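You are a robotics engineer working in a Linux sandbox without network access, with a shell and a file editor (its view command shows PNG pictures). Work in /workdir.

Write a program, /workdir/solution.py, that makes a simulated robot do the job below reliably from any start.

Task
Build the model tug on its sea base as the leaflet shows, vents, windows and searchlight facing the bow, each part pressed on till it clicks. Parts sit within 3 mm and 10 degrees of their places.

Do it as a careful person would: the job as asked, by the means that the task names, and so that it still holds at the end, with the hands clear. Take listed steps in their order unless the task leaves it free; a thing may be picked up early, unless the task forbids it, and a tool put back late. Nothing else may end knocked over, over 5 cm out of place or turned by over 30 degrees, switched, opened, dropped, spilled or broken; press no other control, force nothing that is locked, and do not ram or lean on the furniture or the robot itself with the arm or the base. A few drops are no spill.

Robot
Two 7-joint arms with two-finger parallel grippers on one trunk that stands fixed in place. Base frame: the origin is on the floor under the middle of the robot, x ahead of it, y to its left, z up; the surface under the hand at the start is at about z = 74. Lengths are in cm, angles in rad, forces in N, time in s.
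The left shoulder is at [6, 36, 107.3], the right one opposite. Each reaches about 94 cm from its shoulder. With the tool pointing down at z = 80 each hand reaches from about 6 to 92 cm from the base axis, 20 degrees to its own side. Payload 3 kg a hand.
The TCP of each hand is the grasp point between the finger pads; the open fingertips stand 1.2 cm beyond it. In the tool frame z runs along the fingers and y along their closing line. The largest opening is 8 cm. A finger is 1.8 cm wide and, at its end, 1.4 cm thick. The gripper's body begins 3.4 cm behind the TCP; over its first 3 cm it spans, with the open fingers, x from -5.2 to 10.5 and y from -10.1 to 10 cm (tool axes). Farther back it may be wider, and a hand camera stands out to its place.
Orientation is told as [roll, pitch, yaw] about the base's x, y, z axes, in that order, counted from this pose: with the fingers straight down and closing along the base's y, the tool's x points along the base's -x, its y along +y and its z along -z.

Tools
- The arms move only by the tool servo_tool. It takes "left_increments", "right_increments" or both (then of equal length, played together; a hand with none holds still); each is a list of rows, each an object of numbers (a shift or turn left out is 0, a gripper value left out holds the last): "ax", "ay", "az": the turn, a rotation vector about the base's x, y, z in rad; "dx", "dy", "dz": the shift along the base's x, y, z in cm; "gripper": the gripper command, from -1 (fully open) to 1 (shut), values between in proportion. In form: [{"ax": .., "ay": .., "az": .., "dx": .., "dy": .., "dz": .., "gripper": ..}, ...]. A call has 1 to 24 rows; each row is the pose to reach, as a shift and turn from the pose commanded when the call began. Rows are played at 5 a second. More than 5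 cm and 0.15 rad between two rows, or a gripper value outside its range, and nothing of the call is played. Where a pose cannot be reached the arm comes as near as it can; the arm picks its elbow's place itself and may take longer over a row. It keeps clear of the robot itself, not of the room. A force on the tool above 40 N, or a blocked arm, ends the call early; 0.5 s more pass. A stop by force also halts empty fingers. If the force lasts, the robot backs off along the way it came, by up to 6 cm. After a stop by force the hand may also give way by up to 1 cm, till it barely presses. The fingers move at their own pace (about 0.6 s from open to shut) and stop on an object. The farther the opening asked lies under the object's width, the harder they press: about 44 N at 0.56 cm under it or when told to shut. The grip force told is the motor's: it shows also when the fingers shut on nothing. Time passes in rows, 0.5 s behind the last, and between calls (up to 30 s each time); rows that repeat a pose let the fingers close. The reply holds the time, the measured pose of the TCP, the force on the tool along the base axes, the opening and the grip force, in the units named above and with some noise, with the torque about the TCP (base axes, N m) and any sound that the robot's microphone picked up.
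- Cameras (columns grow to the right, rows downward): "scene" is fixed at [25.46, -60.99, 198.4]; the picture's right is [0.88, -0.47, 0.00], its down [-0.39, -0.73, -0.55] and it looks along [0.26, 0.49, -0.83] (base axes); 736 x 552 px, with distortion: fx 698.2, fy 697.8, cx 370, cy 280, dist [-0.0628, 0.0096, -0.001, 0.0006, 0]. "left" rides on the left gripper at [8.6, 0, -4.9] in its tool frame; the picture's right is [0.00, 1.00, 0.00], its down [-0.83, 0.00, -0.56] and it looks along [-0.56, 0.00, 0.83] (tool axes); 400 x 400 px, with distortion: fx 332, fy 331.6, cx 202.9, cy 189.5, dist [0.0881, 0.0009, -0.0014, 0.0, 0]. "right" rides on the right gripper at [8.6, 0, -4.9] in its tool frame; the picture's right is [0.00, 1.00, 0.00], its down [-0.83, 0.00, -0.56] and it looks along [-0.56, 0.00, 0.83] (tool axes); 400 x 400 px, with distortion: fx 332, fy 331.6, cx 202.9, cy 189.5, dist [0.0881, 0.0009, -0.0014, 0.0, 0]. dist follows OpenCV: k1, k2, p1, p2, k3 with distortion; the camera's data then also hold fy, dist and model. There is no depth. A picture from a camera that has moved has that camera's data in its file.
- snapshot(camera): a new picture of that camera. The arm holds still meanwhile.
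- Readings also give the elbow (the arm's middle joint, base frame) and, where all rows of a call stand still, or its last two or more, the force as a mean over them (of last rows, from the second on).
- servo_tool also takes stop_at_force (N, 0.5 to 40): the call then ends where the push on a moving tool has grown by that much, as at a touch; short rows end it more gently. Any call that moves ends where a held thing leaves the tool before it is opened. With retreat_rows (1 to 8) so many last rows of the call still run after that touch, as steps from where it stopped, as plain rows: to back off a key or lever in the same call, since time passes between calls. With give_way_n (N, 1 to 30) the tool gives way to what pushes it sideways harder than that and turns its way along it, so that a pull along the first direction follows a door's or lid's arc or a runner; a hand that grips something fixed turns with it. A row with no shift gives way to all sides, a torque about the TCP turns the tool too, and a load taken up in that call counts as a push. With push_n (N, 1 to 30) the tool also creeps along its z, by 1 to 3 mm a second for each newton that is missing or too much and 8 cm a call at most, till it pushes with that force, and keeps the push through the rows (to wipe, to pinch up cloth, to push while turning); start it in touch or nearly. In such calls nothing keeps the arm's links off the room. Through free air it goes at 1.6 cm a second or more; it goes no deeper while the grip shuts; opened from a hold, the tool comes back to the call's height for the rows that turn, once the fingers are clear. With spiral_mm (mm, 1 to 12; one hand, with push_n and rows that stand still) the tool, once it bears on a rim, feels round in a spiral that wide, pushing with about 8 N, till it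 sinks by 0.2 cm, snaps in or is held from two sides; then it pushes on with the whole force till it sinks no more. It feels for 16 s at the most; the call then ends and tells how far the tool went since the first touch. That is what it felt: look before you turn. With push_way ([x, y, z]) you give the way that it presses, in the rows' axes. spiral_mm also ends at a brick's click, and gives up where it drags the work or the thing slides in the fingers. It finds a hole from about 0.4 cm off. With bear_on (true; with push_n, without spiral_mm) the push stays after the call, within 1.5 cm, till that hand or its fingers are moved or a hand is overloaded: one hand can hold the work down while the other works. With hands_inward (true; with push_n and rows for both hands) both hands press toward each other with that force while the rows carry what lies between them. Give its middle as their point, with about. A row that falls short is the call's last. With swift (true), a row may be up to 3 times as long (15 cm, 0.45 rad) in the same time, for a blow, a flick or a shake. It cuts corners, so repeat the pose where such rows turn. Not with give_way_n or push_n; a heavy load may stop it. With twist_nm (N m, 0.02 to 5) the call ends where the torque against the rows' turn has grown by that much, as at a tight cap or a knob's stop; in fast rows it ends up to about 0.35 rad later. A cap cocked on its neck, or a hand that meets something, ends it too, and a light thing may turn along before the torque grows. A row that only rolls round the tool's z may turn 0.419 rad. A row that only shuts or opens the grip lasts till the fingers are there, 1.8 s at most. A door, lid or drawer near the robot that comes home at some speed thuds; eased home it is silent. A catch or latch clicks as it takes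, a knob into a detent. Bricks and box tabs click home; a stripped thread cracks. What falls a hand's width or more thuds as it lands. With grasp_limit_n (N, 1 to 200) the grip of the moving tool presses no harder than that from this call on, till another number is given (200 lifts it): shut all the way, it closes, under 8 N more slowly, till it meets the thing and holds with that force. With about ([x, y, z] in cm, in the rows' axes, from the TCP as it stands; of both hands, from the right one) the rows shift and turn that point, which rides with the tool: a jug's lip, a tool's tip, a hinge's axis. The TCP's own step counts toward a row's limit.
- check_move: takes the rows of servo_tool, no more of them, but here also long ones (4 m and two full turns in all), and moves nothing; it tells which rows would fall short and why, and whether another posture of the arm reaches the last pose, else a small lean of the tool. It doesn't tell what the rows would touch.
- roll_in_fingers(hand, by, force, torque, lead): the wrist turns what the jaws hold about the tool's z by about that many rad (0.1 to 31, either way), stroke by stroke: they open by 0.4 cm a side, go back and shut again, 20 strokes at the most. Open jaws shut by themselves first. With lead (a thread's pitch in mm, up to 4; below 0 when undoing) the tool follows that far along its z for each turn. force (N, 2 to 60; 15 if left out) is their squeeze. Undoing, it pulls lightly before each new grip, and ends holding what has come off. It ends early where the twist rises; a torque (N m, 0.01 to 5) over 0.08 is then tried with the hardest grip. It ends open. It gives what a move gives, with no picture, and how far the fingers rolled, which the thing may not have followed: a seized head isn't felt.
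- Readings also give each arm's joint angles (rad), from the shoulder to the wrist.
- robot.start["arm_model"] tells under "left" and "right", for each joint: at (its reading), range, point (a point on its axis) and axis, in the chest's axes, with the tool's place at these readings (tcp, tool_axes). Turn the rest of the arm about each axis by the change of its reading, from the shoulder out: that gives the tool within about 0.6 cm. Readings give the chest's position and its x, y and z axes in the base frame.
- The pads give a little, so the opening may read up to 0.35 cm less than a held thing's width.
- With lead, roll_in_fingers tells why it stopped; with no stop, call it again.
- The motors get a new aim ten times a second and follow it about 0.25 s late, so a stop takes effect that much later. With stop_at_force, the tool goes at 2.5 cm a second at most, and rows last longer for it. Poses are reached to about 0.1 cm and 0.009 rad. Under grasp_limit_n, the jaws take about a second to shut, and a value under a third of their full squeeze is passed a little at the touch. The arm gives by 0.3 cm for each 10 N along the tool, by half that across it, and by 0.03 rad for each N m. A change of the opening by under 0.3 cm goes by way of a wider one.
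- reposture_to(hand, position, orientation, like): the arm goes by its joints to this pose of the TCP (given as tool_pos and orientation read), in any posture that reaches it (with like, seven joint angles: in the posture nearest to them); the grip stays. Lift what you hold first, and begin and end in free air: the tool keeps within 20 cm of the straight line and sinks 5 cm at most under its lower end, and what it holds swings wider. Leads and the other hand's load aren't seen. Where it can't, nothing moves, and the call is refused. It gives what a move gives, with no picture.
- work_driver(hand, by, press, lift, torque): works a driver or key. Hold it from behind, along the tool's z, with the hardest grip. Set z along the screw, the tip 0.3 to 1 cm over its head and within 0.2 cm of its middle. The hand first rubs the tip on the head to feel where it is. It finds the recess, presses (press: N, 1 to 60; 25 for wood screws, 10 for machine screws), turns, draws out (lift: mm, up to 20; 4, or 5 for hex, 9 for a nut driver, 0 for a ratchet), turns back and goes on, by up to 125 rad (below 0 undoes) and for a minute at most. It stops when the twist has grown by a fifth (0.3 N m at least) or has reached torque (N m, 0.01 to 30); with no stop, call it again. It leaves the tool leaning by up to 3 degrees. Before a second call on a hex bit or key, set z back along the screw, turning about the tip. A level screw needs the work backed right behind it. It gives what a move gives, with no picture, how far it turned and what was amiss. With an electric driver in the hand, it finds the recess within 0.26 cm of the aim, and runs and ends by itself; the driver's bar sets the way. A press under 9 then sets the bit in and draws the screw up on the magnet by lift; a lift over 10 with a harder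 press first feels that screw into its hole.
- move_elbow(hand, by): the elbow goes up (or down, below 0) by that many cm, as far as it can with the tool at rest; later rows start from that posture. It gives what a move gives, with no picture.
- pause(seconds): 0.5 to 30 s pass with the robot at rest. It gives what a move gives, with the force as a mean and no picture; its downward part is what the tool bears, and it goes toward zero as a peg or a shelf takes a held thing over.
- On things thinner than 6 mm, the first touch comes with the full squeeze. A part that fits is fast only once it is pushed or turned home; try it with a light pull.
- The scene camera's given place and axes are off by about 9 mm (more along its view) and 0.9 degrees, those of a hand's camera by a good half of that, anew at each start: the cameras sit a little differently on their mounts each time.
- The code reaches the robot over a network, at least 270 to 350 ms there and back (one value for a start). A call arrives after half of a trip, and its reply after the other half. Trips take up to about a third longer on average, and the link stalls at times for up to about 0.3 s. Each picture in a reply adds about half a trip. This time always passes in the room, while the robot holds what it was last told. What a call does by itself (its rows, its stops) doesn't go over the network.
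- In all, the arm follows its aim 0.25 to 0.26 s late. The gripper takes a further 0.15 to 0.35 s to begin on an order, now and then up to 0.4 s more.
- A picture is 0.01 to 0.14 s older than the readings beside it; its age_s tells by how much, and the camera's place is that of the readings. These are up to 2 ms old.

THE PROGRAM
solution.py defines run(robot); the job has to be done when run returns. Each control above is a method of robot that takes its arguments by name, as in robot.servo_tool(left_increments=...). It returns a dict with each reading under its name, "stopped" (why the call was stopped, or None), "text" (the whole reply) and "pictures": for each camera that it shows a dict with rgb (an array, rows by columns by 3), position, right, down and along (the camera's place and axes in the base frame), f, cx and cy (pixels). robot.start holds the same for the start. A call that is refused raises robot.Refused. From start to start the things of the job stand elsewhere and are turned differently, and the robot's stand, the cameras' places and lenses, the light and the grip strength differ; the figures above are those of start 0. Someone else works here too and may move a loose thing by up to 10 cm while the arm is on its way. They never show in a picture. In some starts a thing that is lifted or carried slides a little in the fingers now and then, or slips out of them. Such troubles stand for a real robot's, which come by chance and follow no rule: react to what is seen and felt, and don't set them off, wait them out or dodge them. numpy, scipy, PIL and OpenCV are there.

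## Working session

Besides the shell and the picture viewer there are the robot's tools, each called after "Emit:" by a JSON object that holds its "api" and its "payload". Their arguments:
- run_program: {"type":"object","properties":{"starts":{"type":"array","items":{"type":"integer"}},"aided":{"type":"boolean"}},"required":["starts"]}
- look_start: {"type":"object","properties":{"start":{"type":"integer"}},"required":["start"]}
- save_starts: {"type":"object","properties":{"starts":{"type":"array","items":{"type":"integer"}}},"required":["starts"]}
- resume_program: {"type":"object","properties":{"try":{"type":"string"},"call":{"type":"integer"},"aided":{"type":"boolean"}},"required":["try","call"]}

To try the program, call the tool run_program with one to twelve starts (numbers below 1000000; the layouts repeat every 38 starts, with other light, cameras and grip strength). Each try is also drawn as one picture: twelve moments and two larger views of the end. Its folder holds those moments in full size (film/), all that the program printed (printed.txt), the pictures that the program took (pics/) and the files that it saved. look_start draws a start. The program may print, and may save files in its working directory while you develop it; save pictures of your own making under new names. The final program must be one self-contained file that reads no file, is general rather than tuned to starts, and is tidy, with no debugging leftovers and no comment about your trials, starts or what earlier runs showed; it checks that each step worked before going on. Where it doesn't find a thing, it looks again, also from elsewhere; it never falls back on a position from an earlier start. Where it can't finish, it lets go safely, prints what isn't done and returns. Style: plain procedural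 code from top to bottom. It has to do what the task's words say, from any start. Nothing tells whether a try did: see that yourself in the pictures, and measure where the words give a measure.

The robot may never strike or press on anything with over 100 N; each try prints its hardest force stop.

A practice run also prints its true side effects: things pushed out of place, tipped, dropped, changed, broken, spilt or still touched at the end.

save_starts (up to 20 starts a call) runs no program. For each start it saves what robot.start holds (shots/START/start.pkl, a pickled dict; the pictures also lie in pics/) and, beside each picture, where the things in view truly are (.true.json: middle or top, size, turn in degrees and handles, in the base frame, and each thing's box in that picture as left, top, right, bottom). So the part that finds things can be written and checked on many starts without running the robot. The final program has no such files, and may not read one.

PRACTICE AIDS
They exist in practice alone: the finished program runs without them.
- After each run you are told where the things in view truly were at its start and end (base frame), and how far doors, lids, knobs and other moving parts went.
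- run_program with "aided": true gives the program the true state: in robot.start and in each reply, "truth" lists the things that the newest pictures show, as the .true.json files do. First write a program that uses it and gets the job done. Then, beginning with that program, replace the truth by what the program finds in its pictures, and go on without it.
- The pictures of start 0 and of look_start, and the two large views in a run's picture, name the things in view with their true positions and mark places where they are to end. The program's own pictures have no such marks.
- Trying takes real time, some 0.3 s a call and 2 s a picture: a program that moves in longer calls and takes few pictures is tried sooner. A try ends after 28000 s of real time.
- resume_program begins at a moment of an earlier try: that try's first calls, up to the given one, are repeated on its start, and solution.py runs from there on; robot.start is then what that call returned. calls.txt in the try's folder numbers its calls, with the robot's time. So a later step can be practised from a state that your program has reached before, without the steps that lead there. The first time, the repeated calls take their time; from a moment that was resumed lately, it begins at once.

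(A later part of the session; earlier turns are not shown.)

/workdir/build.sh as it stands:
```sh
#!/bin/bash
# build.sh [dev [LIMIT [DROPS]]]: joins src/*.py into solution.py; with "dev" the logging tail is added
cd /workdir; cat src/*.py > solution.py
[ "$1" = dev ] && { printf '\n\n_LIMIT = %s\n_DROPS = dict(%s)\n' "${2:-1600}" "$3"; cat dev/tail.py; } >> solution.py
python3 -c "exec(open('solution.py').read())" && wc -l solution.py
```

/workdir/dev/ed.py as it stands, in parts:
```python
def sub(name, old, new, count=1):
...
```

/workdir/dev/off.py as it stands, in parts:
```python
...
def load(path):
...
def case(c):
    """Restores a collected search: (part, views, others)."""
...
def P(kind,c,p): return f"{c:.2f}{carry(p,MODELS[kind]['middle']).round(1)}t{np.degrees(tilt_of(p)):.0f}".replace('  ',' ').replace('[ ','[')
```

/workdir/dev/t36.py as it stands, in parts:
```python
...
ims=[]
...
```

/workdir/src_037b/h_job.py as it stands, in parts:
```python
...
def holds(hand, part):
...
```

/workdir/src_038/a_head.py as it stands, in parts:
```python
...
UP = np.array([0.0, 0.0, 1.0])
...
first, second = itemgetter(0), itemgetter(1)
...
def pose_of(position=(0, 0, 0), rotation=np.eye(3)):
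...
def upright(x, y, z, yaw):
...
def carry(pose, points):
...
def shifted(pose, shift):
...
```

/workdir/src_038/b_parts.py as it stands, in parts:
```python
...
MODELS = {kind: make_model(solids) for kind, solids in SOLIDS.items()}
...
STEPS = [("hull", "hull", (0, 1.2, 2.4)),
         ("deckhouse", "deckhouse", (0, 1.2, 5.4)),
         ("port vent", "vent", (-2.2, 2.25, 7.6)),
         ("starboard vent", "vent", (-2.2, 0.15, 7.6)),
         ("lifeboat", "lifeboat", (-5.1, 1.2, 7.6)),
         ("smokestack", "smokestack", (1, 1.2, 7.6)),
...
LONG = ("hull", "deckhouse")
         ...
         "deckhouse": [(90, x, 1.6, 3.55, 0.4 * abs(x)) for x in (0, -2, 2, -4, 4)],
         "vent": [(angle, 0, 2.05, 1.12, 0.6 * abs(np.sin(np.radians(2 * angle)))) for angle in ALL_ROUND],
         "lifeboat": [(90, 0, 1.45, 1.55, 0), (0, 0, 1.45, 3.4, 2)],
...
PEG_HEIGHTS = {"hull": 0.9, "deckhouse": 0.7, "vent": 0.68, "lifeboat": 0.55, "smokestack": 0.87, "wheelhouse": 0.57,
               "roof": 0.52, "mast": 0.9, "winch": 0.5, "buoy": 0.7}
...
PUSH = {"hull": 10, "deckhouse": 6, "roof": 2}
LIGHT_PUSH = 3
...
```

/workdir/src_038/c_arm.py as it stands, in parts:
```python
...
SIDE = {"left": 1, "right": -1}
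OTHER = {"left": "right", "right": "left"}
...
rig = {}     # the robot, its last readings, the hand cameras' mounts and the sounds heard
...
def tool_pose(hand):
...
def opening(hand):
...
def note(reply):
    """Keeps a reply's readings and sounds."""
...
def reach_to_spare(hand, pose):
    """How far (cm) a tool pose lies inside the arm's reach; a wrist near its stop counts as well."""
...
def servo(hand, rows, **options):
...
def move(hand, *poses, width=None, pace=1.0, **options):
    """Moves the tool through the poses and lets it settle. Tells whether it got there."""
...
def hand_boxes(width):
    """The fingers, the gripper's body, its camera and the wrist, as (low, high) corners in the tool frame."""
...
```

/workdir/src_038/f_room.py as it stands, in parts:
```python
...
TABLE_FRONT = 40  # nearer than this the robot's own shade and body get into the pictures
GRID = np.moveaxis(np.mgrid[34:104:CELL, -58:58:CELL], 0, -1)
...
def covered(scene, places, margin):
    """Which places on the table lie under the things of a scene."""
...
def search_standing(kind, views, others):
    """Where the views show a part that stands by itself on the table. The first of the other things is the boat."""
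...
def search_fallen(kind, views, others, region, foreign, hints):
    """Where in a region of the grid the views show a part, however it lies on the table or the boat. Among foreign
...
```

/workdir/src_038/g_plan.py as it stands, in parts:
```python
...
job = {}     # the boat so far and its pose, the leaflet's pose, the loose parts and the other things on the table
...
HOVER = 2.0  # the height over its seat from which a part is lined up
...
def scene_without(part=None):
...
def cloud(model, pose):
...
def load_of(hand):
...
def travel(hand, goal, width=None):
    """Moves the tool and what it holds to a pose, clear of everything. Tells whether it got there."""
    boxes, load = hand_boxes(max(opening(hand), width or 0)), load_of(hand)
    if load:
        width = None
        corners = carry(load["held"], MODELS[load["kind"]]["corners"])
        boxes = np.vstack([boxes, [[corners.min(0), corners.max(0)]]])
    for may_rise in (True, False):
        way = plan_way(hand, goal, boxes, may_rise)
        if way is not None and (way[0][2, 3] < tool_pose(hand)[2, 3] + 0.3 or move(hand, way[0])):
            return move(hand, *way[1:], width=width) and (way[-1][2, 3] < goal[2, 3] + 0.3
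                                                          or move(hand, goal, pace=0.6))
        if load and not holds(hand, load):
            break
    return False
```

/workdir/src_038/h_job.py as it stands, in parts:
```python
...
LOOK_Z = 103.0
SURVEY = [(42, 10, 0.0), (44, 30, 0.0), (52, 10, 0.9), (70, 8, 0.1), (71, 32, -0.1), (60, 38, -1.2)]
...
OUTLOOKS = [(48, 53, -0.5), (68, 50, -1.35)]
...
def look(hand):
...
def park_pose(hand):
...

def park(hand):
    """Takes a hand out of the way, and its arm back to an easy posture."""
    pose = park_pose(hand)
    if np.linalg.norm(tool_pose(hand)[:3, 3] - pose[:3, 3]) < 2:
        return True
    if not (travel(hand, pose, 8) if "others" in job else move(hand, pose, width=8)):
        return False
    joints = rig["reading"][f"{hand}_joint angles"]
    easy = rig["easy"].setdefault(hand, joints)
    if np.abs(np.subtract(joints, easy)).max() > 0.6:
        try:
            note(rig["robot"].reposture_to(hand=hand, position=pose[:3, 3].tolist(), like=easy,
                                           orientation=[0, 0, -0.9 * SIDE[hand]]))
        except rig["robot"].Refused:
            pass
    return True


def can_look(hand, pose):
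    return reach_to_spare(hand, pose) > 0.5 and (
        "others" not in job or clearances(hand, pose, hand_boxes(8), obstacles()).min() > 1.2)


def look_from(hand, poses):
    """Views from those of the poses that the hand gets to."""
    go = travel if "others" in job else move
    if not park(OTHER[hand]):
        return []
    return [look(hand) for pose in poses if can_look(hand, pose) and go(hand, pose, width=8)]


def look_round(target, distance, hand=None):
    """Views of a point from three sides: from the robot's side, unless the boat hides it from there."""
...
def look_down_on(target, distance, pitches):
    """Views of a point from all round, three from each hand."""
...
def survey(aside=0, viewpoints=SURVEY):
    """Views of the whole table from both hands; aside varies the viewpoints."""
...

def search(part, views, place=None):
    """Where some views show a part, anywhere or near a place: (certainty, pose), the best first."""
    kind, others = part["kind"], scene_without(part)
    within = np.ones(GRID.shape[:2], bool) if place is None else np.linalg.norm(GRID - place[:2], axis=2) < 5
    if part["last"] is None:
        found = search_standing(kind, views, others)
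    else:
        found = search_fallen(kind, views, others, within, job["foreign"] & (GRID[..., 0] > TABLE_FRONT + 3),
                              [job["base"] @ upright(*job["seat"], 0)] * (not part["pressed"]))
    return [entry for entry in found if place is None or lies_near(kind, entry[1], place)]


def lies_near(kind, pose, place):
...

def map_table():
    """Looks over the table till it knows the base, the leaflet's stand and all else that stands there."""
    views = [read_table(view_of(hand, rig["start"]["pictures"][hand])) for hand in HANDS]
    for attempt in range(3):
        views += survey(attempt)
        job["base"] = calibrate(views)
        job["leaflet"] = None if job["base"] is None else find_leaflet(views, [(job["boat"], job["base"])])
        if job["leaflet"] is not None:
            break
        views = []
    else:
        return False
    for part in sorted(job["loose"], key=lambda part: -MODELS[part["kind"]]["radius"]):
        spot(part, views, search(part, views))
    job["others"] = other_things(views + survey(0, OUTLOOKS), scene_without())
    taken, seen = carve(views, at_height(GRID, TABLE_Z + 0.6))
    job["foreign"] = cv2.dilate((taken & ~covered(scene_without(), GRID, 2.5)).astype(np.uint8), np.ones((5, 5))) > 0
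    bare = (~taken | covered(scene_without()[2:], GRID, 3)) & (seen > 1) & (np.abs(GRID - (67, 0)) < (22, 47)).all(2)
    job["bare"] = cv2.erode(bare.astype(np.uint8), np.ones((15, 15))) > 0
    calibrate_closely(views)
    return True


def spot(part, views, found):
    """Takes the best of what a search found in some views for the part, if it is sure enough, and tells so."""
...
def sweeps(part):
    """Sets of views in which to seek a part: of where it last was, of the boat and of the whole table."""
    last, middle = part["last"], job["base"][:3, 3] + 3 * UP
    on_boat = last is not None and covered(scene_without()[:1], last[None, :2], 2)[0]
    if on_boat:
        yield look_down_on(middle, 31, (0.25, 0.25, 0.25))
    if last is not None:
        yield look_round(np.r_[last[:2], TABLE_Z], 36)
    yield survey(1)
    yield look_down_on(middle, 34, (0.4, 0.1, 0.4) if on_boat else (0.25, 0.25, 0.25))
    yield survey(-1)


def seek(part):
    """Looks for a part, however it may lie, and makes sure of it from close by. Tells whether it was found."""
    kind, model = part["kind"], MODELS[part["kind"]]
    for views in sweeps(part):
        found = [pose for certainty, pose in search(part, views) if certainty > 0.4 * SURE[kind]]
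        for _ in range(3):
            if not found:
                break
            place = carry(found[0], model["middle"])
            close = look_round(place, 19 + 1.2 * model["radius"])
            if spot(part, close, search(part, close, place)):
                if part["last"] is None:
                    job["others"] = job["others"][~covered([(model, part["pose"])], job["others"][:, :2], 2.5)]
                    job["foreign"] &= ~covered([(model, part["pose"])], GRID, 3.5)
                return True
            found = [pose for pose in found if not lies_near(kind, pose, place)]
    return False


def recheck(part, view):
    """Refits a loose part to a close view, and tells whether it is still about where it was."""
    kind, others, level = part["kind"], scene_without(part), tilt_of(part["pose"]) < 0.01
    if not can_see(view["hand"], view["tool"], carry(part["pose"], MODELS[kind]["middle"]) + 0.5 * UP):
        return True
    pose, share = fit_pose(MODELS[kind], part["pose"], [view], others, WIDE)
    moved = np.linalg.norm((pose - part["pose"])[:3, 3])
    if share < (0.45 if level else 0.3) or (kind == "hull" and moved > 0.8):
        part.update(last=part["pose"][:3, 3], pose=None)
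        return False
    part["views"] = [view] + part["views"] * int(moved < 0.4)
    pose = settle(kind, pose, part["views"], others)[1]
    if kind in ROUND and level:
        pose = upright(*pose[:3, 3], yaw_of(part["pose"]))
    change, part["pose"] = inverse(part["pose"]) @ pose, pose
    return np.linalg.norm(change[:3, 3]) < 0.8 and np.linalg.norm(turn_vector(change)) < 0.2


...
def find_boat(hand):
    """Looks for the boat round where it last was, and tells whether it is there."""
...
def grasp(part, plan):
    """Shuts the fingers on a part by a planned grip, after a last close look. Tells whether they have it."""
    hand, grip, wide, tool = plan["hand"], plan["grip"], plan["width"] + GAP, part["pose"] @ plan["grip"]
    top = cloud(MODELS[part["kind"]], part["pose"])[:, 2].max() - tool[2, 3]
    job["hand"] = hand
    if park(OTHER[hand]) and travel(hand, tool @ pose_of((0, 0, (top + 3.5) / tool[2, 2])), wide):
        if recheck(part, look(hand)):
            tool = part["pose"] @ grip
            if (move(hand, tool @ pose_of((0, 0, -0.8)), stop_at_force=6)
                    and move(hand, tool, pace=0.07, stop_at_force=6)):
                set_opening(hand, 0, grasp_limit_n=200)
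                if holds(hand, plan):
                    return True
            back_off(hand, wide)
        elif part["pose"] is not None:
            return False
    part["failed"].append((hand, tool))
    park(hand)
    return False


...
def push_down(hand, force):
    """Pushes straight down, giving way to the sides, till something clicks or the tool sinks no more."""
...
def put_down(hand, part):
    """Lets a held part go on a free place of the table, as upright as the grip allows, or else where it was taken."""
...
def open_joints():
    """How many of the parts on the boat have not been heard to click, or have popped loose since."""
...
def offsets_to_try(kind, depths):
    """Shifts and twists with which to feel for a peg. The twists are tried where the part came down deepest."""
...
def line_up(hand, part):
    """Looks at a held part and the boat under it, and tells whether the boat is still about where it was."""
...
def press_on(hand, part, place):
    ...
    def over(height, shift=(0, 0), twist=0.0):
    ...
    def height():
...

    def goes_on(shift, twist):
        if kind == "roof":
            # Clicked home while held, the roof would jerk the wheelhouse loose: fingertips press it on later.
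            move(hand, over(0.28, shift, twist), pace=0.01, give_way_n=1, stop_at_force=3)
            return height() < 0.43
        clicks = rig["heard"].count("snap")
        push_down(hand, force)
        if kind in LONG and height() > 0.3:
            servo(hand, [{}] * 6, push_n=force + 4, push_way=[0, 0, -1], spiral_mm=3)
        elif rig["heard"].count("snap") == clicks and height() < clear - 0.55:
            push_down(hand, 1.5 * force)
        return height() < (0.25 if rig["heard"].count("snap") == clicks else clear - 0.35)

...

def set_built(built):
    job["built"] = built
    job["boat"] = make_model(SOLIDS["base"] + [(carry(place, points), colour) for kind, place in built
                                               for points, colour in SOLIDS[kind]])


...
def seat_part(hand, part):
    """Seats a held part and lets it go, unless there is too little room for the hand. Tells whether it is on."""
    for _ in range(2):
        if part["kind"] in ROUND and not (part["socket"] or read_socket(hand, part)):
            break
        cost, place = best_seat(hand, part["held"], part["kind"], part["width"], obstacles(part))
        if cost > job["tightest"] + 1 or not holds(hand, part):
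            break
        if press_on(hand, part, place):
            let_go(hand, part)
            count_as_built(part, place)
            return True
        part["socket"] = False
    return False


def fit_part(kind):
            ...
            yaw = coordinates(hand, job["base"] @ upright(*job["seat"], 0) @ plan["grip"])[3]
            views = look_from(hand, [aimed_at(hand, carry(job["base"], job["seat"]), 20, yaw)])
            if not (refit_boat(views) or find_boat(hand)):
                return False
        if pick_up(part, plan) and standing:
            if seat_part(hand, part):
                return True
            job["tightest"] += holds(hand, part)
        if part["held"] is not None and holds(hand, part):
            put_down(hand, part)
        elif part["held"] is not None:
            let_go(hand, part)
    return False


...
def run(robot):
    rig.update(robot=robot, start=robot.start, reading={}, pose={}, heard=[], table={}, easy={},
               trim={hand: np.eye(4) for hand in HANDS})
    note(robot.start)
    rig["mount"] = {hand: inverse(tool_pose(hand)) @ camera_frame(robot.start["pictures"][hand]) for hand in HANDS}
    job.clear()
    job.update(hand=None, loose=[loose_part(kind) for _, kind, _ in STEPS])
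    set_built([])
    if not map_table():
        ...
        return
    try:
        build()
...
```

View /workdir/start0/pics/000_scene.png

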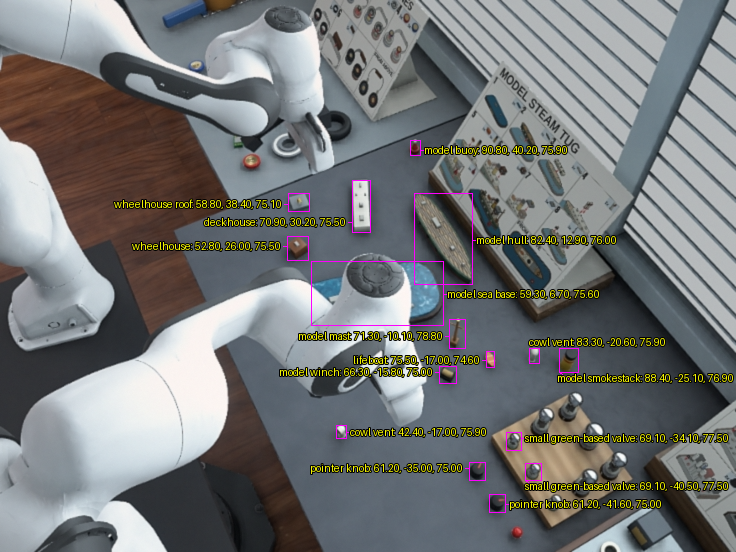

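```bash
cd /workdir && cat > /tmp/e3.py <<'EOF'
exec(open('/workdir/dev/ed.py').read())
old=open('/workdir/src/h_job.py').read()
def between(a,b): i=old.index(a); return old[i:old.index(b,i)]
sub('h_job', between('def search(part','def map_table'), '''def lie_near(kind, pose, other):
    return np.linalg.norm(carry(pose - other, MODELS[kind]["middle"])) < 6


def search(part, views, guess=None):
    """Where some views show a part, anywhere or near a guessed pose: (certainty, pose), the best first."""
    kind, middle, others = part["kind"], MODELS[part["kind"]]["middle"], scene_without(part)
    region, hints = ~covered(others[1:], GRID, 0), [job["base"] @ upright(*job["seat"], 0)] * (not part["pressed"])
    if guess is not None:
        region &= np.linalg.norm(GRID - carry(guess, middle)[:2], axis=2) < 5
        hints.append(guess)
    if part["last"] is None:
        found = search_standing(kind, views, others)
    else:
        found = search_fallen(kind, views, others, region, job["foreign"] & (GRID[..., 0] > TABLE_FRONT + 3), hints)
    return [(certainty, pose) for certainty, pose in found if (guess is None or lie_near(kind, pose, guess))
            and not covered(others[1:2], carry(pose, [middle])[:, :2], 0)[0]]


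''')
sub('h_job', '''            place = carry(found[0], model["middle"])
            close = look_round(place, 19 + 1.2 * model["radius"])
            if spot(part, close, search(part, close, place)):''', '''            close = look_round(carry(found[0], model["middle"]), 19 + 1.2 * model["radius"])
            if spot(part, close, search(part, close, found[0])):''')
sub('h_job', '''if not lies_near(kind, pose, place)]''', '''if not lie_near(kind, pose, found[0])]''')
sub('h_job', '''    job.update(hand=None, loose=''', '''    job.update(hand=None, seat=STEPS[0][2], loose=''')
sub('h_job', '''    yield survey(1)
    yield look_down_on(middle, 34, (0.4, 0.1, 0.4) if on_boat else (0.25, 0.25, 0.25))
    yield survey(-1)
''', '''    yield survey(0, SURVEY + OUTLOOKS)
    yield survey(1)
    yield look_down_on(middle, 34, (0.4, 0.1, 0.4) if on_boat else (0.25, 0.25, 0.25))
    yield survey(-1)
''')
sub('h_job', '''    if share < (0.45 if level else 0.3) or (kind == "hull" and moved > 0.8):''',
 '''    if share < max(0.25, 0.3 + 0.15 * level - 0.1 * len(part["failed"])) or (kind == "hull" and moved > 0.8):''')
sub('h_job', '''    top = cloud(MODELS[part["kind"]], part["pose"])[:, 2].max() - tool[2, 3]
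    job["hand"] = hand
    if park(OTHER[hand]) and travel(hand, tool @ pose_of((0, 0, (top + 3.5) / tool[2, 2])), wide):''',
'''    top = cloud(MODELS[part["kind"]], part["pose"])[:, 2].max() - tool[2, 3]
    before = [tool @ pose_of((0, 0, back)) for back in np.linspace((top + 3.5) / tool[2, 2], -3, 4)]
    job["hand"] = hand
    if park(OTHER[hand]) and travel(hand, max(before, key=lambda pose: reach_to_spare(hand, pose) > 0), wide):''')
sub('h_job', between('def park(hand)','def can_look'), '''def park(hand):
    """Takes a hand out of the way, and its arm back to an easy posture. Tells whether it got there."""
    def there():
        return np.linalg.norm(tool_pose(hand)[:3, 3] - pose[:3, 3]) < 2

    pose, key = park_pose(hand), f"{hand}_joint angles"
    if there():
        return True
    if travel(hand, pose, 8) if "others" in job else move(hand, pose, width=8):
        if np.abs(np.subtract(rig["reading"][key], rig["easy"].setdefault(hand, rig["reading"][key]))).max() < 0.6:
            return True
    elif not move(hand, shifted(tool_pose(hand), UP * (LOOK_Z - tool_pose(hand)[2, 3])), stop_at_force=8):
        return False
    try:
        note(rig["robot"].reposture_to(hand=hand, position=pose[:3, 3].tolist(), orientation=[0, 0, -0.9 * SIDE[hand]],
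                                       like=rig["easy"].get(hand, rig["start"][key])))
    except rig["robot"].Refused:
        pass
    return there()


''')
sub('h_job', '''    go = travel if "others" in job else move
    if not park(OTHER[hand]):
        return []
    return [look(hand) for pose in poses if can_look(hand, pose) and go(hand, pose, width=8)]
''', '''    go, views = travel if "others" in job else move, []
    for pose in poses:
        if park(OTHER[hand]) and can_look(hand, pose):
            if go(hand, pose, width=8) or (park(hand) and go(hand, pose, width=8)):
                views.append(look(hand))
    return views
''')
sub('b_parts', '''1.12, 0.6 * abs(np.sin(np.radians(2 * angle)))) for''', '''1.2, 1.5 * (angle % 90 > 0)) for''')

# a click while the part is held means that it is on: it must not be lifted again
sub('h_job', between('    def goes_on(shift, twist):','def set_built'), '''    def clicked():
        return rig["heard"].count("snap") > clicks and (all_closed or height() < clear - 0.35)

    def goes_on(shift, twist):
        if kind == "roof":
            # Clicked home while held, the roof would jerk the wheelhouse loose: fingertips press it on later.
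            move(hand, over(0.28, shift, twist), pace=0.01, give_way_n=1, stop_at_force=3)
            return height() < 0.43
        push_down(hand, force)
        if kind in LONG and height() > 0.3 and not clicked():
            servo(hand, [{}] * 6, push_n=force + 4, push_way=[0, 0, -1], spiral_mm=3)
        elif height() < clear - 0.55 and not clicked():
            push_down(hand, 1.5 * force)
        return height() < 0.25

    kind, depths, clicks, all_closed = part["kind"], {}, rig["heard"].count("snap"), open_joints() <= 0
    force, clear = PUSH.get(kind, LIGHT_PUSH), PEG_HEIGHTS[kind] + 0.3
    for found_anew in (False, True):
        if not (park(OTHER[hand]) and travel(hand, over(HOVER))):
            return clicked()
        if line_up(hand, part) or found_anew:
            break
        if not find_boat(OTHER[hand]):
            return False
    for shift, twist in offsets_to_try(kind, depths):
        arrived = holds(hand, part) and move(hand, over(clear, shift, twist), pace=0.15, stop_at_force=4)
        if (arrived and goes_on(shift, twist)) or clicked():
            return True
        if not arrived:
            break
        depths[shift] = min(height(), depths.get(shift, np.inf))
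        move(hand, shifted(tool_pose(hand), (clear - height()) * UP), pace=0.15)
    move(hand, shifted(tool_pose(hand), 1.5 * UP), pace=0.3)
    return False


''')
sub('g_plan', '''            return move(hand, *way[1:], width=width) and (way[-1][2, 3] < goal[2, 3] + 0.3
                                                          or move(hand, goal, pace=0.6))
''', '''            return move(hand, *way[1:], width=width) and (way[-1][2, 3] < goal[2, 3] + 0.3
                                                          or move(hand, goal, pace=0.6, **gently))
''')
sub('g_plan', '''    boxes, load = hand_boxes(max(opening(hand), width or 0)), load_of(hand)
    if load:
        width = None
''', '''    boxes, load, gently = hand_boxes(max(opening(hand), width or 0)), load_of(hand), {}
    if load:
        width, gently = None, {"stop_at_force": 6}
''')
sub('h_job', '''        if part["held"] is not None and holds(hand, part):
            put_down(hand, part)
''', '''        if part["held"] is not None and holds(hand, part):
            put_down(hand, part)
            if part.pop("tried", False):
                part["pose"] = None
''')
sub('h_job', '''        part["socket"] = False
    return False''', '''        part.update(socket=False, tried=True)
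    return False''')
EOF
python3 /tmp/e3.py && ./build.sh dev 2100 && awk 'length>120{print FILENAME": "FNR}' src/*.py; sed -i 's/^    part=\[p for p in job\[.loose.\] if p\[.kind.\]==c\[.kind.\] and p\[.pose.\] is None\]\[0\]/&; part.setdefault("pressed",False); job["seat"]=steps_left()[0][2]/' dev/off.py; cat > dev/t49.py <<'EOF'
# chain: a wide search and then the close search with its best as the guess
exec(open('/workdir/dev/off.py').read())
cases=pickle.load(open('dev/cases.pkl','rb'))
for a,b in eval(sys.argv[1]):
    part,views,_=case(cases[a]); t0=time.time(); f=search(part,views); t1=time.time()
    part,views,_=case(cases[b]); g=search(part,views,f[0][1]); t=cases[b]['truth']
    print(a,b,part['kind'],P(part['kind'],*f[0]),'->',[P(part['kind'],*e) for e in g[:2]],t and (t['centre'],t['tilt']),f"{t1-t0:.0f}s {time.time()-t1:.0f}s")
EOF
python3 - <<'EOF'
import pickle
C=pickle.load(open('/workdir/dev/cases.pkl','rb'))
print([(i,c['path'][14:-8],c['kind'][:4],c['tag'][:7]) for i,c in enumerate(C) if ('start18' in c['path'] and c['kind']=='mast' and c['k']<3) or ('start0' in c['path'] and c['kind']=='wheelhouse' and c['k']==3) or ('start8' in c['path'] and c['kind']=='roof' and c['k']>1)])
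EOF
```

```text
1977 solution.py
[(9, '0', 'whee', 'survey'), (14, '0', 'whee', 'survey'), (110, '18', 'mast', 'look_do'), (111, '18', 'mast', 'look_ro'), (112, '18', 'mast', 'look_ro'), (118, '18', 'mast', 'look_do'), (119, '18', 'mast', 'look_ro'), (120, '18', 'mast', 'look_do'), (200, '8', 'roof', 'look_ro'), (201, '8', 'roof', 'look_ro')]
```

```bash
cd /workdir && (OPENBLAS_NUM_THREADS=1 python3 dev/t49.py "[(32,33),(34,35),(110,111)]" & OPENBLAS_NUM_THREADS=1 python3 dev/t49.py "[(9,10),(200,201)]"; wait); OPENBLAS_NUM_THREADS=1 python3 dev/t36.py 038_start8:505:519:roof:6
```

```text
9 10 wheelhouse 0.11[67.8 -44.5 75.6]t0 -> ['0.00[67.8 -44.5 75.6]t0'] ([88.0, 40.3, 75.6], 90) 16s 1s
200 201 roof 0.65[59.1 8.1 74.8]t149 -> ['0.69[59.2 8.1 74.8]t149', '0.55[59.  8.2 75. ]t144'] ([58.3, 8.1, 76.0], 28) 6s 5s
32 33 smokestack 0.07[65.4 2.2 84.5]t0 -> ['0.06[65.3 2.3 84.5]t0', '0.06[63.9 1.8 84.5]t0'] ([64.7, 2.7, 84.8], 26) 5s 4s
34 35 smokestack 0.38[64.7 2.8 84.8]t26 -> ['0.47[64.7 2.8 84.8]t26', '0.17[64.  3.3 84.6]t7'] ([64.7, 2.7, 84.8], 26) 10s 5s
110 111 mast 0.29[61.9 20.8 76.5]t109 -> ['0.51[62. 20.8 76.4]t110', '0.13[62.3 21.8 75.4]t82'] ([62.0, 20.8, 76.3], 110) 9s 5s
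038_start8 {'name': 'wheelhouse roof', 'centre': [58.3, 8.1, 76.0], 'size': [3.9, 4.0, 2.3], 'yaw': -90.0, 'tilt': 28, 'foot_top_z': [74.0, 77.9]}
```

View /workdir/view/a.png

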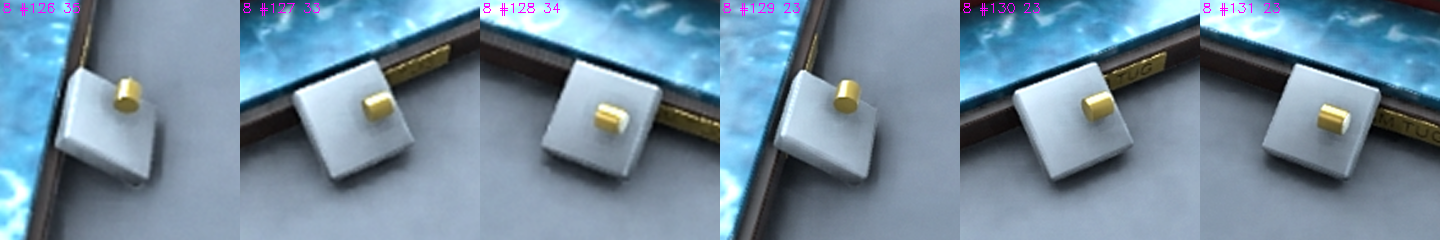

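```bash
cd /workdir && ./build.sh dev 2000 && cp -r src src_039
```

```text
1977 solution.py
```

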